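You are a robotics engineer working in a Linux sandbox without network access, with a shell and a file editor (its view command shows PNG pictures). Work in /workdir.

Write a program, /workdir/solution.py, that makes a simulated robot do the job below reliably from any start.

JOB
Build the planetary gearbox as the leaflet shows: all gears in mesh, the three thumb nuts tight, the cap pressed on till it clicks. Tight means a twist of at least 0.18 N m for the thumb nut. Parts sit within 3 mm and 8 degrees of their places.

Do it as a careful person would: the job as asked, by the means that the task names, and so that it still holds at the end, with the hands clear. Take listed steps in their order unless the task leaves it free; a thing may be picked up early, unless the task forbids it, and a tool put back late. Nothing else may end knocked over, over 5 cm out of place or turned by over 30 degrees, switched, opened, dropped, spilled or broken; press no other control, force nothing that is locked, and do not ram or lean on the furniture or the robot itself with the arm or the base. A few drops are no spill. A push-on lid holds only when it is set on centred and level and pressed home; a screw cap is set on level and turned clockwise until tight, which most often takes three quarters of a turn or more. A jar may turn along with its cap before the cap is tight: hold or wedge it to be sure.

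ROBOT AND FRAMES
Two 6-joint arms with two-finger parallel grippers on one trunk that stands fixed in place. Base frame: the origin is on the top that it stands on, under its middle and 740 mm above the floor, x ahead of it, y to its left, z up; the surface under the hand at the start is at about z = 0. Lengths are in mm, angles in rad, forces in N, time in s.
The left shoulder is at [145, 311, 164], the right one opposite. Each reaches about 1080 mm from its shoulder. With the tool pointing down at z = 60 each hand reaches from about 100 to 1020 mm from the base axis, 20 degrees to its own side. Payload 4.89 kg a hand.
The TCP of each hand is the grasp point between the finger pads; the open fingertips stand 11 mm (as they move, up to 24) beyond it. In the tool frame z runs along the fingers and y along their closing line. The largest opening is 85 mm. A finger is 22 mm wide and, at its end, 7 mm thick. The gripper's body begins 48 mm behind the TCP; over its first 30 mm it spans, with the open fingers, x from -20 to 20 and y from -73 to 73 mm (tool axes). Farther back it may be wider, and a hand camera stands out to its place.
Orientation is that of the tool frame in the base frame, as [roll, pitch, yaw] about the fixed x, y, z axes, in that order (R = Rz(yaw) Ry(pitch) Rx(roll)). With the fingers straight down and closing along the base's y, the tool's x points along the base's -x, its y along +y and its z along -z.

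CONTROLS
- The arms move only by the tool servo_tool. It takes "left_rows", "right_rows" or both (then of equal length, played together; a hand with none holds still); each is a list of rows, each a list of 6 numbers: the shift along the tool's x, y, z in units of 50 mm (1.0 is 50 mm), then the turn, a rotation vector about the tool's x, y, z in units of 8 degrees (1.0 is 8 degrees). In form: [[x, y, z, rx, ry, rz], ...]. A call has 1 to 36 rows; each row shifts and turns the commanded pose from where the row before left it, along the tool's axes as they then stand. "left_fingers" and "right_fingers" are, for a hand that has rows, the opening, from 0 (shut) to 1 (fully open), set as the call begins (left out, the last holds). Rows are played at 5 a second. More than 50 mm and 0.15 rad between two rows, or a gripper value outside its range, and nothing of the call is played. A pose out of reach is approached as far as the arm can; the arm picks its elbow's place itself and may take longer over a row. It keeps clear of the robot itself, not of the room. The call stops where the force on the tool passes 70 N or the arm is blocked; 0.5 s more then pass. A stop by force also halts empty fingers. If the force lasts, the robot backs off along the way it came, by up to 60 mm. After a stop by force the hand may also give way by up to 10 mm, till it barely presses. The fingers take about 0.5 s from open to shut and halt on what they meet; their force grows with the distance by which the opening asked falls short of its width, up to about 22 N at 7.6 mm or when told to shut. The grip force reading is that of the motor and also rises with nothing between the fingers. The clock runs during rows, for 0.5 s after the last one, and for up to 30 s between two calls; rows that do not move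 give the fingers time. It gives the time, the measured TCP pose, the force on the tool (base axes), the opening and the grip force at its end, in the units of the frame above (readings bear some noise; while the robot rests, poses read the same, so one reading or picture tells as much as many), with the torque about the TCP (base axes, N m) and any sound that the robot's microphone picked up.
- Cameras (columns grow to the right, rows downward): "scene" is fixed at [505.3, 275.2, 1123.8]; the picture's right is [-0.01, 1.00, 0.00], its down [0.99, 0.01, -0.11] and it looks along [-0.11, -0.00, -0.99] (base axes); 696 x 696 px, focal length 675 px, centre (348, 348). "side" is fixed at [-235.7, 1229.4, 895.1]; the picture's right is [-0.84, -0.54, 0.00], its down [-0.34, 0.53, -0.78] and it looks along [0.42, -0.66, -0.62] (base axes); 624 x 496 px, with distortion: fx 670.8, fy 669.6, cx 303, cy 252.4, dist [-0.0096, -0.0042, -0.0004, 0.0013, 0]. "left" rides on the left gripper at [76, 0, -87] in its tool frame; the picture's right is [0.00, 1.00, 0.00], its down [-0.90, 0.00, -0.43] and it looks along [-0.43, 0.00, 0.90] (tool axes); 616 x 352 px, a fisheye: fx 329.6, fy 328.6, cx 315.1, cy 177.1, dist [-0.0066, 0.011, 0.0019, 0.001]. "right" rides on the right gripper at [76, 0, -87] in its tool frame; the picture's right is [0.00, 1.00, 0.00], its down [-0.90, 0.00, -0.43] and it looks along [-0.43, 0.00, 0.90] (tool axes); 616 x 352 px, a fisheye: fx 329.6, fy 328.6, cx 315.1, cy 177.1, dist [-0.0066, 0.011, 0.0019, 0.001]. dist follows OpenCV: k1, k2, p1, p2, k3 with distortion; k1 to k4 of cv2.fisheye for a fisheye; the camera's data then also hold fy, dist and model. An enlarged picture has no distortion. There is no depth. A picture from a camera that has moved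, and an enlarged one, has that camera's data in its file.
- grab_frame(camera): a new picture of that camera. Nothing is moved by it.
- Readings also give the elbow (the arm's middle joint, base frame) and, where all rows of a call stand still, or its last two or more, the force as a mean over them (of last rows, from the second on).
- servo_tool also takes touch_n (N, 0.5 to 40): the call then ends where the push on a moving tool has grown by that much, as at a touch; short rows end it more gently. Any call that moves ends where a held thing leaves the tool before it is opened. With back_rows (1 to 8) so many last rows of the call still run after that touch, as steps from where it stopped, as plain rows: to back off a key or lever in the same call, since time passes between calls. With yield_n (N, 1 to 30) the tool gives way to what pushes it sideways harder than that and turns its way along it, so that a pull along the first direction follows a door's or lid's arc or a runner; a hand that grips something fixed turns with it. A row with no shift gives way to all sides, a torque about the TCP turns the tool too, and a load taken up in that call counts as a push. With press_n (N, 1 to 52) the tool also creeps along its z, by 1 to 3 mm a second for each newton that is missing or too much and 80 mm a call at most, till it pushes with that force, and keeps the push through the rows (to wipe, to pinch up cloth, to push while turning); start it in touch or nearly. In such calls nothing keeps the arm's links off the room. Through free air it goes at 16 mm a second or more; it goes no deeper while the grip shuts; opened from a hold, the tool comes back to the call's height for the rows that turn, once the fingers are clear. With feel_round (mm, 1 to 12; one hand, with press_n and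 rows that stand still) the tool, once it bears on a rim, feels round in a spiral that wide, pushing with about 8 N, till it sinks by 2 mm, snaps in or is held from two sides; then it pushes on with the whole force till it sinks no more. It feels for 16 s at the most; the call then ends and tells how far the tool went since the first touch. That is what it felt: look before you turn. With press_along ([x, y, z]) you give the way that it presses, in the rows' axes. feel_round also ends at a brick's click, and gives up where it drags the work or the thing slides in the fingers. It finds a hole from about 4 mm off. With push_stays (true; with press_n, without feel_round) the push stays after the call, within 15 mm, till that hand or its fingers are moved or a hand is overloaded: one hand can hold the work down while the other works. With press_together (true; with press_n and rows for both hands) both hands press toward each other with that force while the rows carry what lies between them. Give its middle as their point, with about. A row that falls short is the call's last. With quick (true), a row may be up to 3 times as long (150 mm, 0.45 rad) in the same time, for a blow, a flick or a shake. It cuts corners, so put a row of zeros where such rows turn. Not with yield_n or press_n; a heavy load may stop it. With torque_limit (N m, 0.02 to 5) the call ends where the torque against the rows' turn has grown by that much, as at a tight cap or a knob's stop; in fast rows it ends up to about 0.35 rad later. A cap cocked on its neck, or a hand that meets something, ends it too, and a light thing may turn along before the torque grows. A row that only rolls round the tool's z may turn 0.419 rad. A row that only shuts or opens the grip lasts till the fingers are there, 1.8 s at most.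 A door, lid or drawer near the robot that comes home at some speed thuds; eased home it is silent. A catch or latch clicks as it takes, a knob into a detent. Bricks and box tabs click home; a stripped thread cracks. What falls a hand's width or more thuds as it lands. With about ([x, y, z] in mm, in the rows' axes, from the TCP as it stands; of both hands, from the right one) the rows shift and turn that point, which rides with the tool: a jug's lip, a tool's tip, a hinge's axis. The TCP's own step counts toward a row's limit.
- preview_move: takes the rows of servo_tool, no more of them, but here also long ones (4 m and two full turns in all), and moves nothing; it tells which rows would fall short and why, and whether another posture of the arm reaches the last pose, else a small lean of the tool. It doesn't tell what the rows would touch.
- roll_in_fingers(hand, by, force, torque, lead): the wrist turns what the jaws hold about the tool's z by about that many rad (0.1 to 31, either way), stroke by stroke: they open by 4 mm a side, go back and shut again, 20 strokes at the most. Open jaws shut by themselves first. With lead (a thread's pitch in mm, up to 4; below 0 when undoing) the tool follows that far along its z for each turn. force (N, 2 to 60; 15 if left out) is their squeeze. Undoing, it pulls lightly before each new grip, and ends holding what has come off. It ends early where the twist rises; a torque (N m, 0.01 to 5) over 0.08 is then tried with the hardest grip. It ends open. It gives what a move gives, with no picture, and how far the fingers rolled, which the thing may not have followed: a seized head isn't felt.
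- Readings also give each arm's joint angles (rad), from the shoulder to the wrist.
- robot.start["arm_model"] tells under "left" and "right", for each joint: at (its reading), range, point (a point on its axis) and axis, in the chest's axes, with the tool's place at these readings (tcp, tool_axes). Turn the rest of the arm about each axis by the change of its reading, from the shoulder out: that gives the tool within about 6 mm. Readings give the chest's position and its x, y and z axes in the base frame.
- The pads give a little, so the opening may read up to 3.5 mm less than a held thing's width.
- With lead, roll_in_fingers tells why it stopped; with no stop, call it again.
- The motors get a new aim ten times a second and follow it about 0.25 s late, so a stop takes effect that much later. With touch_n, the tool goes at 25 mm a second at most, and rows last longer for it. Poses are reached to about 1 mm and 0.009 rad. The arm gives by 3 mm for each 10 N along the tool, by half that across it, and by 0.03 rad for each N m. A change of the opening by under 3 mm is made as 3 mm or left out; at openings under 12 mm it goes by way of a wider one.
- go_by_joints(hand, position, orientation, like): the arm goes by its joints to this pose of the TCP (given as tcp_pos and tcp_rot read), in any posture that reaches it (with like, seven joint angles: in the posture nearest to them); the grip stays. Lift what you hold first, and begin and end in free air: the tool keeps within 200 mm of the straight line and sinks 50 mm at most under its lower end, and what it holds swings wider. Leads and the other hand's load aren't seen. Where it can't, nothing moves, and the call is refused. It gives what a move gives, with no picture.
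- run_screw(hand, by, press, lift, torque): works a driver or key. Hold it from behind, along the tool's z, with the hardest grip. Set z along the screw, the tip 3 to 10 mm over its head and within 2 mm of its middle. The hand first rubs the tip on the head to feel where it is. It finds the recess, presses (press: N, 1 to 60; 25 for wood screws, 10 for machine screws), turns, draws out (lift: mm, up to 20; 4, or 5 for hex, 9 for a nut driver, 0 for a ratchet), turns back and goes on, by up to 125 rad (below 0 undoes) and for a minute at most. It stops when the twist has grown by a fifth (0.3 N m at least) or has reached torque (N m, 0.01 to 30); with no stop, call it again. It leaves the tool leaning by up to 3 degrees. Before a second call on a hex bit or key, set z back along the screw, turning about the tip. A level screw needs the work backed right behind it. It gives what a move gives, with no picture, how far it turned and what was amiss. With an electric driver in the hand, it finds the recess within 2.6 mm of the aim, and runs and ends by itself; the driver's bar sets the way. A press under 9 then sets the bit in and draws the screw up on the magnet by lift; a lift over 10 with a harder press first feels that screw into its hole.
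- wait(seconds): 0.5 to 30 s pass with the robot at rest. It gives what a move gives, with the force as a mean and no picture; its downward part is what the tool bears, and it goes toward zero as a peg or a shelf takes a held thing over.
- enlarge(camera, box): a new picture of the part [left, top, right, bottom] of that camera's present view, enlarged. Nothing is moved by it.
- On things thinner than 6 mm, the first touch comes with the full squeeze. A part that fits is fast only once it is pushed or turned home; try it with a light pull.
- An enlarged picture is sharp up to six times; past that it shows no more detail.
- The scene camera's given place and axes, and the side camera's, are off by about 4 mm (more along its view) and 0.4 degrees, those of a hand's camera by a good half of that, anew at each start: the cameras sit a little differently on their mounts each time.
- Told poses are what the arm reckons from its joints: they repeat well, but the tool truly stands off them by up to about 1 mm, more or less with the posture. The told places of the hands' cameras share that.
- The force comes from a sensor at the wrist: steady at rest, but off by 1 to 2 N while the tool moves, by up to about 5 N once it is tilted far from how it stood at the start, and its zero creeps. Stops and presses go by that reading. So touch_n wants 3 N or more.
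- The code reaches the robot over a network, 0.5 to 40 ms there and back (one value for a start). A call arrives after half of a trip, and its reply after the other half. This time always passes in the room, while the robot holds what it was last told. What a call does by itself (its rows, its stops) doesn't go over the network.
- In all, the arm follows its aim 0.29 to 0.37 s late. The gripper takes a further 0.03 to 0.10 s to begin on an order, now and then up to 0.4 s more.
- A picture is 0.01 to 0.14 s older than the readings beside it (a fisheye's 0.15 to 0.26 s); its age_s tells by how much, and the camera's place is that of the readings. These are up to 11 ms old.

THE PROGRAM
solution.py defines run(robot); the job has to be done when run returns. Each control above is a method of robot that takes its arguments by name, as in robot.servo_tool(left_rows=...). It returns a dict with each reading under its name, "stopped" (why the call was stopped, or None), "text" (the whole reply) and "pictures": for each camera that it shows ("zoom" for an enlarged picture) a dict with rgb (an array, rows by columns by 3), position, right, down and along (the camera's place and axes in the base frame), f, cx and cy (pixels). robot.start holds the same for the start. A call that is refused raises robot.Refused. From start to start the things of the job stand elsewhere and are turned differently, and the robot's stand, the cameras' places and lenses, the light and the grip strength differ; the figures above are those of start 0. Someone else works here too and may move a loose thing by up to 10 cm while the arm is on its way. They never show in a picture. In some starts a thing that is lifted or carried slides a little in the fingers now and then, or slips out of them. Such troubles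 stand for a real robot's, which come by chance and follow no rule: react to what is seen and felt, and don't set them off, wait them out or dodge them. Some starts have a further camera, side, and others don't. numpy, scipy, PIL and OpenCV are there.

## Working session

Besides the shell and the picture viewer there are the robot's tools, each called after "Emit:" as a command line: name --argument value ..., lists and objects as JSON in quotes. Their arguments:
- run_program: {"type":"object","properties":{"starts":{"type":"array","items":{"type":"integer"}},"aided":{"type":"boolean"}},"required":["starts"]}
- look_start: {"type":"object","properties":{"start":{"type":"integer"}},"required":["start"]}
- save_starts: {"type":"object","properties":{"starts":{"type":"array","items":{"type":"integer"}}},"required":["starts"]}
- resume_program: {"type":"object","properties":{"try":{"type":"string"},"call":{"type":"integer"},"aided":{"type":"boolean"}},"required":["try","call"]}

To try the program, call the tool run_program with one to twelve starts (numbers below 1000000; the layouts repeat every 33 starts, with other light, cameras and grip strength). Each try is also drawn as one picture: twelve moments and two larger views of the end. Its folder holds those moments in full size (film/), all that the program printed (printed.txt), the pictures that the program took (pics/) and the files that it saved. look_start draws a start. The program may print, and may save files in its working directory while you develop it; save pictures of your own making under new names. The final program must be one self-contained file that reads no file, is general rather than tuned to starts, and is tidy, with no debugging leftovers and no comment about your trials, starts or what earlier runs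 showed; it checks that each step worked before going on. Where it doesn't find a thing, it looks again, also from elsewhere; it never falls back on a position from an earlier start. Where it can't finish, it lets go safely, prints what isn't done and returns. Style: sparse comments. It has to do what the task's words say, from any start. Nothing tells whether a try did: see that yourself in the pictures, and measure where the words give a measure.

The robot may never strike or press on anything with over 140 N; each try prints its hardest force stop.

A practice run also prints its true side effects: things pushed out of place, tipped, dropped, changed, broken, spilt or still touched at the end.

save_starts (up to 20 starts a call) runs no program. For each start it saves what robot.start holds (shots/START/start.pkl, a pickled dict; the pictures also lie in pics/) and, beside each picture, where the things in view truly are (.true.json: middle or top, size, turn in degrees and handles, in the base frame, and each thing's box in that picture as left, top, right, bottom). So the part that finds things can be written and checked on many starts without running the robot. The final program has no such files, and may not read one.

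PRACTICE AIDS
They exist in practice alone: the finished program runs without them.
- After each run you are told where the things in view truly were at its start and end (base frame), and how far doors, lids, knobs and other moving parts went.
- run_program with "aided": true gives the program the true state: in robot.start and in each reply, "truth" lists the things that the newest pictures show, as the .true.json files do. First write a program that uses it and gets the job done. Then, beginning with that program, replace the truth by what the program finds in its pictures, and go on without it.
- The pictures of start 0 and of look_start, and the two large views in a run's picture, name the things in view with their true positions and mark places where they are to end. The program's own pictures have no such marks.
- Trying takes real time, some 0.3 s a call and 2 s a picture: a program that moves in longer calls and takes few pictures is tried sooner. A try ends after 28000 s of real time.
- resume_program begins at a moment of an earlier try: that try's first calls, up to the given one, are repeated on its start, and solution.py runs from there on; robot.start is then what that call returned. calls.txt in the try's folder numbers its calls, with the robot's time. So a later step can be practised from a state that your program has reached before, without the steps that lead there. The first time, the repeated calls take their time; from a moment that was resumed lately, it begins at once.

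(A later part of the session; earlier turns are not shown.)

```bash
cd /workdir && cat src/k_job.py
```

```text
# ---------------------------------------------------------------- the job

class Step(NamedTuple):
    """A part goes to a place in its host's frame, and first meets something that far above it."""
    name: str
    host: str
    at: np.ndarray
    entry: float


STEPS = [Step('bearing', 'base', 38.4 * UP, 5),
         Step('output carrier', 'base', 21.5 * UP, 25),
         Step('ring', 'base', 45.8 * UP, 62.6),
         *[Step('planet', 'output carrier', pin, 17.4) for pin in polar(29.8, PINS, 30.5)],
         Step('middle carrier', 'output carrier', 30.5 * UP, 15.1),
         Step('ring', 'base', 70 * UP, 38.4),
         *[Step('planet', 'middle carrier', pin, 17.4) for pin in polar(29.8, PINS, 23.8)],
         Step('sun', 'middle carrier', 23.8 * UP, 15.1),
         Step('lid', 'base', 94.2 * UP, 38),
         Step('bearing', 'lid', 10 * UP, 28),
         *[Step('nut', 'base', post, 9.6) for post in polar(60, POSTS, 99)],
         Step('crank', 'sun', 36.2 * UP, 20),
         Step('cap', 'sun', 48.2 * UP, 8)]
LET_GO_ABOVE = {'bearing': 2.9, 'planet': 2, 'nut': 7.5, 'cap': 2.5}
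PRESS = {'bearing': [12], 'cap': [30, 45]}
TOO_TIGHT = 1.0
PITCH, LONGEST_RUN = 1 / (2 * np.pi), 13 * np.pi


class Job(Hands):
    def __init__(self, robot):
        super().__init__(robot)
        self.gearbox = None

    def prepare(self):
        self.hunt(lambda: self.named('base'))
        if not self.named('base'):
            raise Trouble('the base was not found')
        for arm in self.arms:
            if not arm.calibrated:
                self.calibrate(arm)
        self.gearbox = Gearbox(self)

    def find(self, name):
        """Makes sure that all parts of this name are known, and gives the loose ones that are to be taken first."""
        for camera in self.cameras:
            if name in self.missing():
                self.scan(camera)
        if name in self.last_seen:
            centre, last = self.gearbox.pose[:3, 3], self.last_seen[name]
            for point in [centre] * (flat_gap(last, centre) < 150) + [last] * (flat_gap(last, centre) > 40):
                self.rummage(name, point)
        self.hunt(lambda: name not in self.missing())
        if name in self.missing():
            raise Hopeless(f'a {name} was not found')
        loose = self.named(name, False)
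        return [thing for thing in loose if flat_gap(thing.middle, self.gearbox.pose[:3, 3]) < 90] or loose

    def fetch(self, step, moves_left=2):
        """Takes a part for the step so that it can be fitted, and gives the arm that holds it."""
        loose = self.find(step.name)
        grip, (seats, unlike) = GRIPS[step.name][0], self.gearbox.seats(step)
        tools, choices = grip.tools(), []
        fitting = {arm: (self.effort(arm, seats[:, None] @ tools + 4 * RAISE, grip.width + 6.5, None)
                         + unlike[:, None]).min(0) for arm in self.arms}
        unavoidable = min(cost.min() for cost in fitting.values())
        for arm, thing in itertools.product(self.arms, loose):
            cost = self.effort(arm, thing.pose @ tools, grip.width + 13, thing) + fitting[arm] - unavoidable
            choices.append((cost.min(), arm, thing, tools[cost.argmin()]))
        cost, arm, thing, tool = min(choices, key=lambda choice: choice[0])
        log('fetch', step.name, arm.name, thing.place, 'cost', cost, 'unavoidable', unavoidable, [round(c[0], 2) for c in choices])  # dev
        if cost > TOO_TIGHT and moves_left:
            self.bring_out(thing, min(self.arms, key=lambda arm: fitting[arm].min()))
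            return self.fetch(step, moves_left - 1)
        self.pick(arm, thing, grip, tool)
        return arm

    def easiest_grip(self, thing, grip, tools):
        """Which arm takes the thing most easily, and with which of the tool poses, as (effort, arm, pose)."""
        cost = np.array([self.effort(arm, thing.pose @ tools, grip.width + 13, thing) for arm in self.arms])
        which, best = np.unravel_index(cost.argmin(), cost.shape)
        return cost.min(), self.arms[which], tools[best]

    def bring_out(self, thing, fitter):
        """Takes a part from where or how it cannot be taken for fitting, and stands it on a free spot."""
        choices = []
        for grip, lean in itertools.product(GRIPS[thing.name], np.radians(np.arange(-48, 49, 16))):
            cost, arm, tool = self.easiest_grip(thing, grip, grip.tools(lean))
            choices.append((cost + 0.6 * lean ** 2, arm, grip, tool))
        cost, arm, grip, tool = min(choices, key=lambda choice: choice[0])
        log('bring out', thing.name, arm.name, cost, lean_of(tool) / DEG)  # dev
        if cost > 3 * TOO_TIGHT:
            self.lose(thing)
            raise Trouble(f'a {thing.name} cannot be taken where it lies')
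        self.pick(arm, thing, grip, tool)
        self.put_down(arm, fitter)

    def aim(self, arm, step):
        """Brings the load over its seat, and gives the tool's pose with the load seated."""
        seats, unlike = self.gearbox.seats(step)
        tools = seats @ inverse(arm.hold)
        best = (self.effort(arm, tools + 4 * RAISE, arm.gripped + 6.5, arm.load) + unlike).argmin()
        top = max(part.cloud[:, 2].max() for part in self.gearbox.parts)
        self.approach(arm, tools[best], max(step.entry + 40, top + 16 - seats[best][2, 3]))
        if step.name == 'crank':
            arm.move(shifted(arm.goal, 26 * arm.goal[:3, 1]), 9, rest=2)
        sabotage(self, arm, step)  # dev
        self.check_hold(arm)
        seats, _ = self.gearbox.seats(step, self.gearbox.measure(arm, self.gearbox.last(step.host)))
        target = min(seats @ inverse(arm.hold), key=lambda T: np.linalg.norm((T - tools[best])[:3, :3]))
        if flat_gap(target[:3, 3], tools[best][:3, 3]) > 15:
            raise Trouble(f'the place of the {step.name} has moved')
        return target

    def lower(self, arm, target, entry, force=9):
        """Feels the load down to the target, and rocks it where it catches; tells whether it got there."""
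        axis = apply(target @ arm.hold, 0 * UP)
        twist = min(6 * DEG, 1.4 / arm.load.shape.radius) * bool(arm.load.shape.fold)
        arm.play(straight(arm.goal, at_height(target, arm.goal[2, 3] - 3), 5, even)
                 + straight(at_height(target, arm.goal[2, 3] - 3), shifted(target, UP * (entry + 5)), 12, even))
        for reach in (0, 0.8, 1.2, 1.8):
            if arm.width < arm.gripped - 5:
                break
            if reach:
                here = at_height(target, arm.goal[2, 3])
                arm.press([shifted(turned_about(here, axis, UP * twist * np.sin(1.5 * a)), polar(reach, a))
                           for a in np.arange(1, 17) * np.pi / 4] + [here], 4)
            arm.move(shifted(target, -0.8 * UP), 2, touch_n=force)
            log('  lower', reach, 'left', arm.pose[:3, 3] - target[:3, 3])  # dev
            if arm.pose[2, 3] - target[2, 3] < 1:
                return True
        return False

    def inspect(self, arm, thing, step):
        """Looks at a part that has been let go of, and gives how far it stands above its seat."""
        view = self.gearbox.locate(arm)
        if thing.size < 50:
            view = arm.look(thing.middle, thing.size + 14)
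        place = self.gearbox.place_of(step)
        guesses = [at_height(thing.pose, place[2] + z) for z in np.arange(0, step.entry + 4, 5)]
        T, score = match(thing.shape, view.past(self.things, thing), guesses, 6)
        level, level_score = fit(thing.shape, view, upright(place, yaw_of(T)), (2, 2, 0, 0, 0, bool(thing.shape.fold)))
        log('inspect', keep('inspect', view, kind=thing.name, pose=T), thing.name, score, T[:3, 3] - place, tilt_of(T) / DEG, 'level', level_score, level[:3, 3] - place)  # dev
        if score < 0.38:
            self.lose(thing)
            raise Trouble(f'the {thing.name} is not where it was put')
        thing.pose = level if level_score > score - 0.04 and flat_gap(level[:3, 3], place) < 1 else T
        return self.gearbox.misfit(thing, step)

    def push(self, arm, point, opening, force):
        """Pushes down at the point with the fingertips."""
        target = downward(point + UP * tip_length(opening), yaw_of(arm.goal))
        arm.move(shifted(target, UP * 25), opening=opening, rest=3)
        arm.move(shifted(target, UP * 8), 5, touch_n=6)
        arm.move(shifted(target, -UP * 4), 1.5, touch_n=5)
        arm.press([arm.goal] * 6, force)
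        log('  pushed', arm.pose[:3, 3] - target[:3, 3], arm.sounds)  # dev
        arm.move(shifted(target, UP * 45), rest=2)

    def stroke_range(self, arm):
        """How far the wrist can turn back and on."""
        ends = []
        for way in (-1, 1):
            angles = way * np.radians(np.arange(0, 360, 10))
            strain = self.strain(arm, [arm.goal @ upright(yaw=a) for a in angles], hand_boxes(34), 5)
            ends.append(angles[np.logical_and.accumulate(strain < max(strain[0], 0.2) + 0.2)][-1])
        return ends

    def run_down(self, arm):
        """Turns the nut stroke by stroke until the twist rises. The light grip slips before the base would turn."""
        start, (back, on) = arm.goal, self.stroke_range(arm)
        log('range', back / DEG, on / DEG)  # dev
        angle, turned, seated = 0.0, 0.0, False

        def turning(a, b, deeper=0.0):
            shares = np.r_[0, even(int(abs(b - a) / 0.4) + 1)]
            return [arm.goal] + [start @ upright(UP * (deeper + PITCH * (turned + t * max(b - a, 0))), a + t * (b - a))
                                 for t in shares]
        while not seated and turned < LONGEST_RUN and on > back:
            seated = not arm.play(turning(angle, on, 0.6), arm.gripped - 3, torque_limit=0.075)
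            stroke = (yaw_of(start) - yaw_of(arm.goal) - angle + 0.3) % (2 * np.pi) - 0.3
            log('  stroke end' if seated else '  stroke', turned + stroke, arm.torque, arm.force, arm.width)  # dev
            end, turned, angle = angle + stroke, turned + stroke, max(back, (back + on - 1) / 2) if seated else back
            arm.play(turning(end, angle), arm.gripped + 8.5)

    def tighten(self, arm):
        """Screws the nut home and lets go of it. The firm turns are kept short, since the base may turn along."""
        try:
            self.run_down(arm)
            log('  seat', *nut_state(self, arm))  # dev
            for by, torque in ((0.7, 0.21), (0.25, 0.28)):
                arm.roll(by=by, force=60, torque=torque)
                log('  roll', torque, arm.pose[:3, 3], yaw_of(arm.pose) / DEG, extra(arm.text), *nut_state(self, arm))  # dev
                arm.load.fast |= 'torque asked' in (arm.stopped or '')
        finally:
            self.let_go(arm, 50)

    def insert(self, step):
        """Sets a part on its seat; gives the arm that hovers over it, and the part."""
        arm = next((arm for arm in self.arms if arm.load), None) or self.fetch(step)
        thing, target = arm.load, self.aim(arm, step)
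        arm.sounds, short = '', LET_GO_ABOVE.get(step.name, 0)
        if not self.lower(arm, shifted(target, UP * short), step.entry - short):
            raise Trouble(f'the {step.name} did not go in')
        if step.name == 'nut':
            arm.move(target, 1, touch_n=4)
            log('  nut on', arm.pose[:3, 3] - target[:3, 3])  # dev
            self.tighten(arm)
        else:
            self.let_go(arm, 50)
        return arm, thing

    def resume(self, step):
        """Goes on with a part that already stands at its seat, if there is one."""
        for thing in [] if any(arm.load for arm in self.arms) else self.find(step.name):
            misfit = self.gearbox.misfit(thing, step)
            if step.name == 'nut' and misfit < 7.5 and not (thing.fast and misfit < SEATED):
                grip = GRIPS['nut'][0]
                arm, tool = self.easiest_grip(thing, grip, grip.tools())[1:]
                self.grasp(arm, thing, grip, tool)
                self.tighten(arm)
                return arm, thing
            if misfit < SEATED + 2 * (step.name in PRESS):
                return self.hover(thing.place, thing.middle[2] + 100), thing
        return None

    def fit_part(self, step):
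        if self.gearbox.lost:
            self.recover(unload=True)
            self.gearbox.locate(self.hover(self.gearbox.pose[:3, 3], HIGH))
        arm, thing = self.resume(step) or self.insert(step)
        misfit = self.inspect(arm, thing, step)
        for force in PRESS.get(step.name, []):
            if not thing.fast and misfit < 6:
                top = self.gearbox.place_of(step) + UP * thing.shape.height
                self.push(arm, top, 15 * (step.host == 'lid'), force)
                thing.fast = 'snap' in arm.sounds
                misfit = self.inspect(arm, thing, step)
        if misfit > SEATED or (step.name in ('nut', 'cap') and not thing.fast):
            raise Trouble(f'the {step.name} is not seated')
        self.gearbox.add(thing, step)

    def recover(self, unload):
        """Lifts the hands clear, and notes a lost load or puts a doubtful one down."""
        for arm in self.arms:
            if arm.goal[2, 3] < 190:
                arm.move(at_height(arm.goal, min(arm.goal[2, 3] + 90, 200)), 9, rest=2)
            if arm.lost_load():
                self.lose(arm.load)
                arm.load = None
                self.scan(self.hover(arm.pose[:3, 3], 330))
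            if arm.load and unload:
                self.put_down(arm, arm)

    def attempt(self, task, *arguments):
        """Does the task, and begins it again after each trouble for as long as that makes sense."""
        mishaps, trouble, self.leeway = 0, None, 0.0
        while mishaps < 12:
            try:
                if trouble and (not isinstance(trouble, NoWay) or mishaps % 1 == 0):
                    self.recover(isinstance(trouble, (BadHold, NoWay)) or int(mishaps) % 3 == 2)
                return task(*arguments)
            except (Trouble, self.robot.Refused) as error:
                log('TROUBLE', error)  # dev
                trouble = error
                mishaps += 0.25 if isinstance(trouble, NoWay) else 1
                self.leeway = min(self.leeway + 0.04 * isinstance(trouble, NoWay), 0.6)
        raise Hopeless(trouble)

    def retire(self):
        self.recover(unload=True)
        for arm in self.arms:
            if arm.goal[2, 3] < 250:
                self.travel(arm, at_height(arm.goal, 260))


def run(robot):
    if robot.start['clock'] > 5 and 'probe' in globals(): return probe(robot)  # dev
    robot = Counted(robot)  # dev
    job, done = Job(robot), 0
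    try:
        done = restore(job)  # dev
        if not done:  # dev
            job.attempt(job.survey)
            job.attempt(job.prepare)
        for step in STEPS[done:]:
            checkpoint(job, done)  # dev
            job.attempt(job.fit_part, step)
            done += 1
    except Hopeless as reason:
        print(f'Stopped because {reason}. Not fitted:', ', '.join(step.name for step in STEPS[done:]))
    try:
        job.attempt(job.retire)
    except Hopeless as reason:
        print(f'The hands are not clear because {reason}.')
```

```bash
cd /workdir && cat src/h_cell.py
```

```text
# ---------------------------------------------------------------- the work cell

KIT = {'base': 1, 'bearing': 2, 'output carrier': 1, 'middle carrier': 1, 'ring': 2, 'planet': 6, 'sun': 1,
       'lid': 1, 'nut': 3, 'crank': 1, 'cap': 1}
HIGH = 420
DETOURS = polar(np.array([[110], [260]]), np.arange(8) * np.pi / 4).reshape(-1, 3)
LOOKOUTS = [(690, 170, 300), (320, 140, 270), (430, 400, 270), (560, 520, 270)]
MORE_LOOKOUTS = [(320, 370, 180), (400, 720, 250), (160, 790, 270), (130, 110, 220), (640, 330, 300), (480, 0, 180)]


def squeeze(gap, wanted):
    """0 while there is room to spare, 1 at contact."""
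    return np.clip(1 - gap / wanted, 0, None) ** 2


def as_balls(P):
    return np.c_[P, np.zeros(len(P))]


class Cell:
    """Both arms, the cameras and what is known of the bench."""

    def __init__(self, robot):
        self.robot = robot
        self.arms = [Arm(robot, 'left'), Arm(robot, 'right')]
        self.cameras = [FixedCamera(robot, name) for name in ('scene', 'side') if name in robot.start['pictures']]
        self.things, self.strangers, self.last_seen, self.leeway = [], [], {}, 0.0
        self.clutter, self.surveyed = Clutter([arm.foot for arm in self.arms]), False

    def other(self, arm):
        return self.arms[arm is self.arms[0]]

    def named(self, name, fitted=None):
        return [thing for thing in self.things if thing.name == name and fitted in (None, thing.fitted)]

    def missing(self):
        return [name for name, count in KIT.items() if len(self.named(name)) < count]

    def lose(self, thing):
        self.things.remove(thing)
        self.last_seen[thing.name] = thing.middle

    def strain(self, arm, poses, boxes, wanted=15, spared=None, beside=None):
        """How near each pose comes to a limit or an obstacle; the other arm counts where it stands if beside."""
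        posture, other = arm.posture(poses), self.other(arm).posture()
        robot = np.vstack([MAST, other.balls[0], other.hand[0]] if beside else [MAST, other.balls[0, :6]])
        total = squeeze(posture.joint_room, 20) + squeeze(posture.own_gap(boxes), 25)
        total += squeeze(posture.gap(boxes, robot) + 5, 30)
        poses, places = posture.poses, posture.poses[:, :3, 3]
        corners = np.array([corner for box in boxes for corner in itertools.product(*box.T)])
        corners = corners @ poses[:, :3, :3].transpose(0, 2, 1) + places[:, None]
        links = posture.balls[:, 6:]
        total += squeeze(self.clutter.gap(corners).min(1) + 8, 40) + squeeze(corners[..., 2].min(1), 1)
        total += squeeze((self.clutter.gap(links[..., :3]) - links[..., 3]).min(1) + 12, 30)
        total += squeeze(self.clutter.gap(links[:, :5, :3] * [1, 1, 0]).min(1), 25)
        gaps = np.full(len(poses), 1e3)
        for thing in self.things:
            if thing is not spared and thing is not arm.load:
                near = np.linalg.norm(places - thing.middle, axis=1) < thing.size + 140
                gaps[near] = np.minimum(gaps[near], box_gap(poses[near], boxes, as_balls(thing.cloud)))
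        tall = [thing.cloud[thing.cloud[:, 2] > 85] for thing in self.things if thing is not arm.load]
        tall = as_balls(np.vstack([np.zeros((0, 3)), *tall])[::2])
        total += squeeze(ball_gap(links[:, :4], tall) + 4, 15) + squeeze(ball_gap(posture.lower[:, :11], tall), 25)
        total += squeeze((links[..., 2] - links[..., 3]).min(1) - 30, 30)
        return total + squeeze(gaps, wanted)

    def route(self, arm, target, beside=False):
        """The cheapest way to the target, as (strain on the way, poses)."""
        start, boxes = arm.goal, arm.boxes()
        at_ends = self.strain(arm, [start, target], boxes, beside=beside)

        def avoidable(path):
            far = np.linalg.norm(np.array(path)[:, None, :3, 3] - [start[:3, 3], target[:3, 3]], axis=2)
            unavoidable = (at_ends * np.clip(1.4 - far / 250, 0, 1)).max(1)
            return (self.strain(arm, path, boxes, beside=beside) - unavoidable).max().clip(0)

        def length(corners):
            return np.linalg.norm(np.diff(np.array(corners)[:, :3, 3], axis=0), axis=1).sum()
        level, leaning = max(start[2, 3], target[2, 3]), max(start[2, 2], target[2, 2]) > -0.98
        ways = [[start, target]]
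        for z, backward in itertools.product({level, level + 50, max(level, 330), max(level, HIGH)}, {False, leaning}):
            a, b = (at_height(shifted(T, backward * (T[2, 3] - z) * T[:3, 2]), z) for T in (start, target))
            direct = arm.sweep(a, b)
            halfway = direct[len(direct) // 2]
            ways.append([start, a, b, target])
            wide = arm.foot + polar(560, (heading(a[:3, 3] - arm.foot) + heading(b[:3, 3] - arm.foot)) / 2, z)
            for shift in [wide - halfway[:3, 3], *DETOURS]:
                via = shifted(halfway, shift)
                swing = np.diff(arm.posture([halfway, via]).heading)[0]
                ways.append([start, a, turned_about(via, via[:3, 3], UP * swing), b, target])
        best = (np.inf, np.inf, None)
        for corners in sorted(ways, key=length):
            if length(corners) / 1500 >= best[0]:
                break
            path = [T for a, b in itertools.pairwise(corners) if not np.allclose(a, b) for T in arm.sweep(a, b)]
            extra = avoidable(path or [target])
            best = min(best, (extra + length(corners) / 1500, extra, path or [target]), key=lambda way: way[0])
        return best[1:]

    def travel(self, arm, target, then=(), opening=None):
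        """Goes to the target, with the other arm clear of the way and of the poses that follow."""
        if opening is not None:
            arm.opening = opening
        extra, path = self.route(arm, target)
        log('travel', arm.name, target[:3, 3], 'yaw', yaw_of(target) / DEG, 'extra', extra, len(path))  # dev
        if extra > 0.4 + self.leeway:
            raise NoWay(f'the {arm.name} arm has no clear way')
        self.make_room(arm, [*path[::2], target, *then])
        if not arm.play(path, opening, rest=2) or np.linalg.norm(arm.pose[:3, 3] - target[:3, 3]) > 6:
            raise Trouble(f'the {arm.name} arm did not get there: {arm.stopped}')

    def make_room(self, arm, poses):
        other, work, boxes = self.other(arm), arm.posture(poses), arm.boxes()

        def crowding(pose):
            posture = other.posture(pose)
            return squeeze(work.gap(boxes, np.vstack([posture.balls[0, 6:], posture.hand[0]])).min() + 5, 40)
        best = (crowding(other.goal), None)
        if best[0] < 0.1:
            return
        roll = wrap(yaw_of(other.goal) - other.posture().heading[0] - np.pi).clip(-1.6, 1.6)
        parks = []
        for r, bearing in itertools.product((470, 600), other.side * np.radians(np.arange(-30, 120, 12))):
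            place = other.foot + polar(r, bearing, 390)
            park = downward(place, other.posture(downward(place)).heading[0] + np.pi + roll)
            cost = crowding(park) + self.strain(other, park, other.boxes())[0]
            parks.append((cost + 0.05 * abs(other.side * bearing - 0.3), park))
        for cost, park in sorted(parks, key=lambda choice: choice[0])[:8]:
            if cost < best[0]:
                extra, path = self.route(other, park, beside=True)
                best = min(best, (cost + 2 * extra, path), key=lambda choice: choice[0])
        log('park', other.name, best[0], None if best[1] is None else best[1][-1][:3, 3])  # dev
        if best[0] > 0.6 + self.leeway:
            raise NoWay(f'the {other.name} arm cannot make room')
        if best[1] and not other.play(best[1]):
            raise Trouble(f'the {other.name} arm could not make room: {other.stopped}')

    def scan(self, camera):
        """Takes a wide picture and brings the list of things up to date with it."""
        view = camera.look_round()
        keep('wide ' + camera.name, view)  # dev
        self.clutter.carve(view)
        for thing in [t for t in self.things if not t.fitted and t not in [arm.load for arm in self.arms]]:
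            if camera in self.arms and view.covers(thing.cloud).all() and view.share('wood', thing.cloud) > 0.9:
                log('gone', thing.name, thing.place)  # dev
                self.lose(thing)
                self.examine(camera, thing.middle, thing.size, [thing.name])
        for point, radius, colour, names in patches(view):
            tried = sum(flat_gap(point, place) < 20 and names == guess for place, guess in self.strangers)
            if tried < 2 and not any(thing.explains(view, point, colour) for thing in self.things):
                self.examine(camera, point, radius, names)

    def examine(self, camera, point, radius, names):
        size = max(SHAPES[name].radius for name in names)
        view = camera.look(point, max(radius, size) * 1.15 + 14)
        results = [(*recognise(name, view, point, 8 + radius / 2, self.surveyed and name in self.missing()), name)
                   for name in names]
        score, pose, name = max(results, key=lambda result: result[0])
        log('examine', keep('examine', view, point=point, radius=radius, names=names, pose=pose, kind=name), camera.name, point, [(r[2], round(r[0], 2)) for r in results], pose[:3, 3], yaw_of(pose) / DEG)  # dev
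        if score < least_score(name):
            self.strangers.append((point, names))
        elif all(flat_gap(twin.place, pose[:3, 3]) > twin.shape.radius + 10 for twin in self.named(name)):
            self.things.append(Thing(name, pose))
            self.clutter.clear(self.things[-1].middle, self.things[-1].size + 18)

    def survey(self):
        for arm in self.arms:
            arm.move(at_height(arm.goal, HIGH))
        for arm in sorted(self.arms, key=lambda arm: -arm.side * arm.pose[1, 3]):
            arm.play(arm.sweep(arm.goal, self.lookout(arm, *LOOKOUTS[-1])))
        for arm in self.arms:
            for spot in LOOKOUTS:
                arm.play(arm.sweep(arm.goal, self.lookout(arm, *spot)), rest=2)
                self.scan(arm)
        for camera in self.cameras:
            camera.align(self.named('base') + self.named('ring') + self.named('middle carrier') + self.named('sun'))
        self.scan(self.cameras[0])
        self.surveyed = True
        self.look_beyond()
        self.hunt(lambda: not self.missing())

    @staticmethod
    def lookout(arm, x, y, yaw):
        return downward((x, arm.side * y, HIGH), arm.side * yaw * DEG)

    def hunt(self, found):
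        """Looks from one place after another until found() holds."""
        for spot, arm in itertools.product(MORE_LOOKOUTS + LOOKOUTS, self.arms):
            self.strangers.clear()
            for camera in self.cameras:
                if not found():
                    self.scan(camera)
            if found():
                return
            if self.visit(arm, self.lookout(arm, *spot)):
                self.scan(arm)

    def visit(self, arm, target):
        """Goes to the target if that is easy; tells whether it did."""
        if self.strain(arm, target, arm.boxes())[0] < 0.3:
            with contextlib.suppress(NoWay):
                self.travel(arm, target)
                return True
        return False

    def look_beyond(self):
        """Looks from outside at the room that is needed and not yet known to be free."""
        def look_from(arm, pose):
            if self.visit(arm, pose):
                view = arm.look_round()
                keep('wide beyond', view)  # dev
                self.clutter.carve(view)
        for arm, spot in itertools.product(self.arms, MORE_LOOKOUTS[:2]):
            look_from(arm, self.lookout(arm, *spot))
        sides = np.arange(12) * 30 * DEG
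        for thing in sorted(self.things, key=lambda thing: self.clutter.gap(thing.place[None])[0]):
            gaps = self.clutter.gap(thing.place + polar(70, sides, 200))
            if gaps.min() < 10:
                side = sides[gaps.argmin()]
                look_from(self.arms[int(thing.place[1] < 0)], downward(thing.place + polar(190, side, HIGH), side + np.pi))

    def calibrate(self, arm):
        """Finds how the hand camera sits on its mount by looking at the base from several sides."""
        base = self.named('base')[0]
        keys = np.vstack([polar(50, np.arange(9) * 40 * DEG, 45), polar(60, POSTS, 108)])
        ahead, sights = arm.posture(downward(base.place)).heading[0], []
        for roll, z, lean in [(-140, 160, (0, 0)), (-90, 170, (20, 0)), (-45, 240, (0, 0)), (0, 170, (0, 18)),
                              (45, 170, (-20, 0)), (90, 170, (0, -12)), (140, 160, (0, 0))]:
            pose = downward((*base.place[:2], z), ahead + np.pi - arm.side * roll * DEG)
            pose = turned_about(pose, base.middle + 30 * UP, pose[:3, :2] @ np.radians(lean))
            pose = min((pose, shifted(pose, 70 * UP)), key=lambda T: self.strain(arm, T, arm.boxes())[0].round(1))
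            if self.strain(arm, pose, arm.boxes())[0] > 0.4:
                continue
            self.travel(arm, pose, opening=85)
            view = arm.look(base.middle + 10 * UP, 88)
            _, T = search(base.shape, view, [base.pose @ upright(yaw=k * 2 * DEG) for k in range(-2, 3)], 20)[0]
            T, score = fit(base.shape, view, T, (4, 4, 4, 0.6, 0.6, 2), reaches=(2.5, 1.6, 1, 0.6, 0.4, 0.3))
            log('calib', keep('calib', view, pose=T, kind='base'), score, T[:3, 3], rotvec(T) / DEG)  # dev
            if score > 0.3:
                sights.append((view, view.project(apply(T, keys))))
        if len(sights) < 3:
            self.things.remove(base)
            raise Trouble('the base is not where it was seen')

        def errors(x):
            for view, _ in sights:
                view.eye, view.axes = arm.camera_at(view.tool, x[:6])
            points = apply(upright(x[6:9], x[9]), keys)
            misses = [(view.project(points) - uv).ravel() / view.scale(base.middle) for view, uv in sights]
            return np.r_[np.concatenate(misses) / 0.3, x[:3] / 3, x[3:6] / 0.3, x[8] / 0.4]
        solved = least_squares(errors, np.r_[arm.mount, base.place, yaw_of(base.pose)], loss='soft_l1')
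        arm.mount, arm.calibrated = solved.x[:6], True
        base.pose = square_with_board(upright(solved.x[6:9], solved.x[9]), [view for view, _ in sights])
        log('mount', arm.name, solved.x, solved.x[9] / DEG, 'rms', 0.3 * solved.fun[:-7].reshape(len(sights), -1).std(1))  # dev
```

```bash
cd /workdir && cat src/j_hands.py src/z_dev.py
```

```text
# ---------------------------------------------------------------- handling the parts

class Grip(NamedTuple):
    """Fingertips at a height of the part, on a width, for each (x, y, side of the hand camera) in spots."""
    height: float
    width: float
    spots: np.ndarray

    def tools(self, lean=0.0):
        """The tool's poses in the part's frame."""
        slant = frame(R=turn([0, lean, 0])) @ frame((-11 * np.sin(-lean), 0, 0))
        raised = 11 * abs(np.sin(lean)) * (1 - abs(np.sin(lean)))
        return np.array([downward((x, y, self.height + raised), yaw) @ slant @ frame(-UP * tip_length(self.width))
                         for x, y, yaw in self.spots])


def all_round(step=15, first=0.0, x=0.0):
    return np.array([(x, 0, yaw) for yaw in np.radians(np.arange(first, 360, step))])


ON_WALL = np.array([(*polar(48.5, angle)[:2], angle + side * np.pi / 2) for side in (-1, 1)
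                    for angle in np.add.outer(POSTS, np.radians([30, 40, 60, 80, 90])).ravel()])

# The first grip is the one for fitting; any may serve to move the part on the bench.
GRIPS = {'bearing': [Grip(2.8, 28, all_round()), Grip(1.2, 28, all_round())],
         'output carrier': [Grip(33, 12, all_round(60, 30))],
         'middle carrier': [Grip(26.3, 12, all_round(60, 30))],
         'ring': [Grip(8.8, 12.95, ON_WALL)],
         'planet': [Grip(11.3, 16, all_round()), Grip(1.5, 34.4, all_round(30))],
         'sun': [Grip(22, 11.6, all_round(30))],
         'lid': [Grip(6.8, 38, all_round())],
         'nut': [Grip(8, 24.4, all_round(45, 22.5))],
         'crank': [Grip(3, 22, all_round(180)), Grip(12, 14, all_round(x=36))],
         'cap': [Grip(2.5, 18, all_round())]}
FREE_HEIGHT = 75
RAISE = np.outer([0, 0, 1, 0], [0, 0, 0, 1])


class Hands(Cell):
    """Picks parts up and puts them down."""

    def __init__(self, robot):
        super().__init__(robot)
        self.refused = []

    def effort(self, arm, poses, opening, thing):
        """What it takes to come down to each tool pose; about 1 where it gets too tight."""
        unlike, which = np.unique(np.round(poses, 3).reshape(-1, 4, 4) + 0.0, axis=0, return_inverse=True)
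        total = np.maximum(*(self.strain(arm, unlike + z * RAISE, hand_boxes(opening), 5, thing) for z in (0, 90)))
        total += (np.hypot(*(unlike[:, :2, 3] - arm.foot[:2]).T) / 1400) ** 2 + (4 * unlike[:, 2, 1]) ** 2
        for pose in [pose for name, pose in self.refused if name == arm.name]:
            total += 2 * squeeze(np.linalg.norm((unlike - pose) * [60, 60, 60, 1], axis=(1, 2)), 120)
        return total[which].reshape(np.shape(poses)[:-2])

    def approach(self, arm, pose, by, opening=None):
        """Goes to that far above the pose, and makes sure that the arm can come down to it."""
        above = shifted(pose, UP * by)
        try:
            self.travel(arm, above, [pose], opening)
            if not arm.can_follow(straight(above, shifted(pose, -3 * UP), 15, even)):
                raise NoWay(f'the {arm.name} arm cannot work there')
        except Trouble:
            if not arm.lost_load():
                self.refused = [*self.refused[-7:], (arm.name, pose)]
            raise

    def hover(self, point, height, unlike=()):
        """Brings an open hand over the point to look at it, from none of the sides given; gives its arm."""
        yaws = np.arange(12) * 30 * DEG
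        poses = np.array([downward((*point[:2], height), yaw) for yaw in yaws])
        cost = np.array([self.effort(arm, poses, 85, None) + np.linalg.norm(poses - arm.goal, axis=(1, 2)) / 2000
                         + sum(squeeze(abs(wrap(yaws - yaw)), 2.5) for yaw in unlike) for arm in self.arms])
        which, best = np.unravel_index(cost.argmin(), cost.shape)
        self.approach(self.arms[which], poses[best], 0, 85)
        return self.arms[which]

    def rummage(self, name, point):
        """Looks from three sides for a part near the point that may lie on other things."""
        sides = []
        top = max([thing.cloud[:, 2].max() for thing in self.things if thing.name != 'base'
                   and flat_gap(thing.place, point) < thing.size + 60] + [45])
        while len(sides) < 3 and name in self.missing():
            arm = self.hover(point, 300 + top, sides)
            sides.append(yaw_of(arm.goal))
            self.scan(arm)
            if name not in self.missing():
                break
            view = arm.look(np.r_[point[:2], 0.6 * top], 85 + SHAPES[name].size)
            score, pose = recognise_anyhow(name, view, np.r_[point[:2], 0.6 * top], 90, self.things)
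            log('rummage', keep('rummage', view, kind=name, pose=pose, point=np.r_[point[:2], 0.6 * top], things=[(t.name, t.pose) for t in self.things]), name, score, pose[:3, 3], tilt_of(pose) / DEG)  # dev
            if score > least_score(name):
                self.things.append(Thing(name, pose))

    def locate(self, arm, thing, span):
        """Measures the pose of a loose thing; forgets the thing if it is not there."""
        view = arm.look(thing.middle, thing.size + span).past(self.things, thing)
        shape, spin = thing.shape, 4 * bool(thing.shape.fold)
        T, score = match(shape, view, [thing.pose], span)
        if score < 0.6:
            _, again = recognise(thing.name, view, thing.middle, span + 10, may_lie=True)
            T, score = max((T, score), match(shape, view, [again], 4), key=lambda result: result[1])
        middle = view.on_plane(view.project(apply(T, UP * shape.height / 2)), shape.height / 2)
        flat, flat_score = fit(shape, view, upright(middle * [1, 1, 0], yaw_of(T)), (2, 2, 0.4, 0, 0, spin))
        log('locate', keep('locate', view, kind=thing.name, pose=flat), thing.name, score, flat_score, 'moved', flat[:3, 3] - thing.place, 'free z', T[2, 3], 'tilt', tilt_of(T) / DEG, flat[:3, 3], yaw_of(flat) / DEG)  # dev
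        if max(score, flat_score) < least_score(thing.name):
            self.lose(thing)
            raise Trouble(f'the {thing.name} is not where it was seen')
        lies_flat = flat_score > score - 0.04 or (abs(T[2, 3]) < 2.5 and tilt_of(T) < 2 * DEG)
        thing.pose = flat if lies_flat else T

    def grasp(self, arm, thing, grip, tool):
        """Shuts the fingers on the thing, with the tool at this pose in its frame."""
        top = thing.cloud[:, 2].max()
        tips = apply(thing.pose @ tool, UP * tip_length(grip.width))[2]
        self.approach(arm, thing.pose @ tool, max(FREE_HEIGHT, top + 30) - tips, grip.width + 13)
        self.scan(arm)
        if thing not in self.things:
            raise Trouble(f'the {thing.name} has been moved')
        for span, by in ((22, top + 10 - tips), (9, 0)):
            before = thing.pose @ tool
            self.locate(arm, thing, span)
            turns = [upright(yaw=a) for a in np.linspace(0, 2 * np.pi, thing.shape.fold or 72, endpoint=False)]
            thing.pose = min(thing.pose @ turns, key=lambda T: np.linalg.norm((T @ tool - before)[:3, :3]))
            if np.linalg.norm((thing.pose @ tool - before) * [40, 40, 40, 1]) > 15:
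                raise Trouble(f'the {thing.name} has been moved')
            target = shifted(thing.pose @ tool, UP * by)
            over = at_height(target, arm.goal[2, 3] - 2)
            if not arm.play(straight(arm.goal, over, 5, even) + straight(over, target, 4, even), rest=2, touch_n=6):
                raise Trouble(f'the fingers met something at the {thing.name}')
        arm.unloaded = arm.force[2]
        arm.play([arm.goal], 0, rest=3)
        if not -3.8 < arm.width - grip.width < 1.5:
            arm.play([arm.goal], max(grip.width, arm.width) + 13, rest=2)
            raise Trouble(f'the fingers missed the {thing.name}')
        hold = inverse(arm.pose) @ thing.pose
        hold[1, 3] = inverse(tool)[1, 3]
        arm.load, arm.hold, arm.gripped = thing, hold, grip.width

    def pick(self, arm, thing, grip, tool):
        self.grasp(arm, thing, grip, tool)
        low, free, high = (shifted(arm.goal, UP * by) for by in (0, 14, FREE_HEIGHT))
        if not arm.play(straight(low, free, 5, even) + straight(free, high, 16), rest=2):
            raise Trouble(f'the {thing.name} could not be lifted: {arm.stopped}')
        if arm.unloaded - arm.force[2] > 4:
            arm.move(low, 4)
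            self.let_go(arm, FREE_HEIGHT)
            raise Trouble(f'the {thing.name} is stuck on something')
        self.check_hold(arm)

    def check_hold(self, arm):
        """Measures how the load sits in the fingers."""
        thing = arm.load
        view = arm.look(thing.middle, thing.size + 7)
        shape, prior, axes = thing.shape, view.tool @ arm.hold, view.tool[:3, :3]
        pivot, spin = apply(inverse(arm.hold), UP * 20), bool(shape.fold)
        T, score = fit(shape, view, prior, (0.8, 0.4, 0.3, 0.3, 0.7, 3 * spin), axes, pivot=pivot)
        guesses = [turned_about(shifted(prior, axes[:, 2] * z), apply(prior, pivot), axes[:, 1] * lean * DEG) @ turned
                   for z in (0, 4) for lean in (-12, -6, 0, 6, 12) for turned in nearby_turns(shape, 0.12)]
        slid, better = fit(shape, view, search(shape, view, guesses, 6, coloured=False)[0][1],
                           (5, 0.5, 5, 1, 8, 6 * spin), axes, prior=prior, pivot=pivot)
        log('hold', keep('hold', view, kind=thing.name, pose=T, prior=prior, width=arm.width), thing.name, score, better, *[np.r_[(apply(X, pivot) - apply(prior, pivot)) @ axes, rotvec(X @ inverse(prior)) @ axes / DEG] for X in (T, slid)])  # dev
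        if max(score, better) < 0.3 or arm.width < arm.gripped - 3.8:
            raise BadHold(f'the {thing.name} does not sit in the fingers as it did')
        thing.pose = slid if better > score + 0.05 else T
        arm.hold = inverse(view.tool) @ thing.pose

    def let_go(self, arm, rise):
        thing = arm.load
        thing.pose, arm.load = arm.pose @ arm.hold, None
        arm.play([arm.goal], arm.gripped + 6.5, rest=3)
        clear = shifted(arm.goal, UP * min(rise, 24))
        arm.play(straight(arm.goal, clear, 6, even) + straight(clear, shifted(arm.goal, UP * rise)), rest=2)

    def free_spots(self, thing, arms):
        """Places on the bench with room for the thing, which these arms reach with ease."""
        spots = np.mgrid[150:600:25, -550:551:25, 0:1].reshape(3, -1).T.astype(float)
        cost = 2 * squeeze(self.clutter.gap(spots + 20 * UP) - thing.size, 160)
        for other in self.things:
            if other is not thing:
                size = BOARD.radius if other.fitted else other.size
                cost += 2 * squeeze(np.hypot(*(spots - other.middle).T[:2]) - size - thing.size, 40)
        for arm in arms:
            poses = [downward(spot + 25 * UP, heading(spot - arm.foot) - arm.side * np.pi / 2) for spot in spots]
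            cost += self.strain(arm, poses, hand_boxes(30), 5, thing)
            cost += squeeze(np.linalg.norm(spots - arm.foot, axis=1) - 240, 120)
        cost += np.linalg.norm(spots - thing.place, axis=1) / 4000
        best = np.argsort(cost)[:24:2]
        return spots[best], cost[best]

    def put_down(self, arm, fitter):
        """Sets the load upright on a free spot of the bench, where the fitter can take it."""
        thing, grip = arm.load, GRIPS[arm.load.name][0]
        spots, cost = self.free_spots(thing, {arm, fitter})
        poses = np.array([[upright(spot, yaw) for yaw in np.arange(12) * 30 * DEG] for spot in spots])
        tools = poses @ inverse(arm.hold)
        cost = cost[:, None] + self.effort(arm, tools, arm.gripped + 7, thing)
        cost += self.effort(fitter, poses[:, :, None] @ grip.tools(), grip.width + 13, thing).min(2)
        target = tools[np.unravel_index(cost.argmin(), cost.shape)]
        log('put down', thing.name, cost.min(), target[:3, 3])  # dev
        self.approach(arm, target, FREE_HEIGHT)
        arm.move(shifted(target, UP * 12), 5, touch_n=6)
        arm.move(shifted(target, -UP * 0.8), 1.5, touch_n=4)
        self.let_go(arm, FREE_HEIGHT)


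import sys, time, pickle, os
np.set_printoptions(precision=2, suppress=True, linewidth=220)
_LOG = []
def log(*a):
    if not _LOG: _LOG.extend([sys.stdout if os.environ.get('OFFLINE') else open('log.txt', 'w'), time.time()])
    print('%5.0f' % (time.time() - _LOG[1]), *[round(float(x), 2) if isinstance(x, (float, np.floating)) else x for x in a], file=_LOG[0], flush=True)
def extra(text):
    return ' | '.join(l for l in text.split('\n') if not l.startswith(('left_', 'right_', 'chest', 'head pan', 'left joints', 'right joints', 'clock')))[:420]
_KEEP = [0]
def keep(name, view, **k):
    if os.environ.get('OFFLINE'): return
    _KEEP[0] += 1
    with open('views.pkl', 'ab') as f:
        pickle.dump(dict(k, n=_KEEP[0], name=name, jpg=cv2.imencode('.png', view.rgb)[1].tobytes(), eye=view.eye, axes=view.axes, f=view.f, middle=view.middle, tool=view.tool, wood=view.wood), f)
    return _KEEP[0]
RESUME = None
class Counted:
    def __init__(self, robot):
        self.robot, self.n, self.Refused, self.start, self.now = robot, 0, robot.Refused, robot.start, robot.start
        if RESUME:
            import base64, zlib
            self.saved = pickle.loads(zlib.decompress(base64.b85decode(RESUME))); self.start = self.saved['start']; self.n = self.saved['n']
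    def __getattr__(self, k):
        def call(**a):
            self.n += 1
            return getattr(self.robot, k)(**a)
        return call
def checkpoint(job, done):
    log('=== STEP', done, STEPS[done].name, 'call', job.robot.n)
    if os.environ.get('OFFLINE'): return
    start = dict(job.robot.start); start['pictures'] = {k: dict(p, rgb=0 * p['rgb'] + 100) for k, p in start['pictures'].items()}
    d = dict(done=done, n=job.robot.n, start=start, things=[(t.name, t.pose, t.seat) for t in job.things], parts=[job.things.index(p) for p in job.gearbox.parts], filled=job.clutter.filled, refused=job.refused,
             arms=[{k: v for k, v in vars(a).items() if k not in ('robot', 'lens', 'load')} for a in job.arms], wood=[c.wood for c in job.cameras])
    import zlib
    with open('states.pkl', 'ab') as f: pickle.dump((done, d['n'], zlib.compress(pickle.dumps(d))), f)
def restore(job):
    if not RESUME: return 0
    d = job.robot.saved
    for name, pose, seat in d['things']:
        job.things.append(Thing(name, pose)); job.things[-1].seat = seat
    job.gearbox = Gearbox(job); job.gearbox.parts = [job.things[i] for i in d['parts']]
    job.clutter.filled, job.refused, job.surveyed = d['filled'], d['refused'], True
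    for a, v in zip(job.arms, d['arms']): vars(a).update(v); a.read(job.robot.now)
    for c, w in zip(job.cameras, d['wood']): c.wood = w
    return d['done']
_SAB = {}
def sabotage(job, arm, step):
    if not SABOTAGE: return
    k = [i for i, s in enumerate(STEPS) if s is step][0]
    if not _SAB:
        _SAB['rng'] = np.random.default_rng(int(abs(job.robot.start['left_tcp_pos'][0]) * 10) + SABOTAGE)
        _SAB['first'] = _SAB['rng'].choice([0, 1, 2, 3, 5, 6, 8, 10, 11, 13, 15, 17])
    rng = _SAB['rng']
    if k in _SAB or k < _SAB['first'] or (k > _SAB['first'] and rng.random() < 0.4): _SAB[k] = 0; return
    _SAB[k] = 1
    p = job.gearbox.pose[:3, 3] + polar(85 * np.sqrt(rng.random()), rng.random() * 6.28) - arm.load.middle
    p = p * [1, 1, 0] * (rng.random() > 0.2)
    log('SABOTAGE', p)
    arm.move(shifted(arm.goal, p), 15, rest=1)
    arm.play([arm.goal], arm.gripped + 8, rest=3)
    arm.move(shifted(arm.goal, 25 * UP))
    arm.play([arm.goal], 0, rest=3)
    raise Trouble('dropped on purpose')
SABOTAGE = 0
def nut_state(job, arm):
    thing = arm.load
    view = arm.look(np.r_[arm.pose[:2, 3], 108], 26)
    T, score = match(thing.shape, view, [upright((*arm.pose[:2, 3], z)) for z in (99, 102, 105)], 5)
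    keep('nut', view, kind='nut', pose=T)
    return 'nutyaw', (-yaw_of(T) / DEG) % 45, 'z', T[2, 3] - job.gearbox.pose[2, 3], 'score', score, 'hand', -yaw_of(arm.pose) / DEG
```

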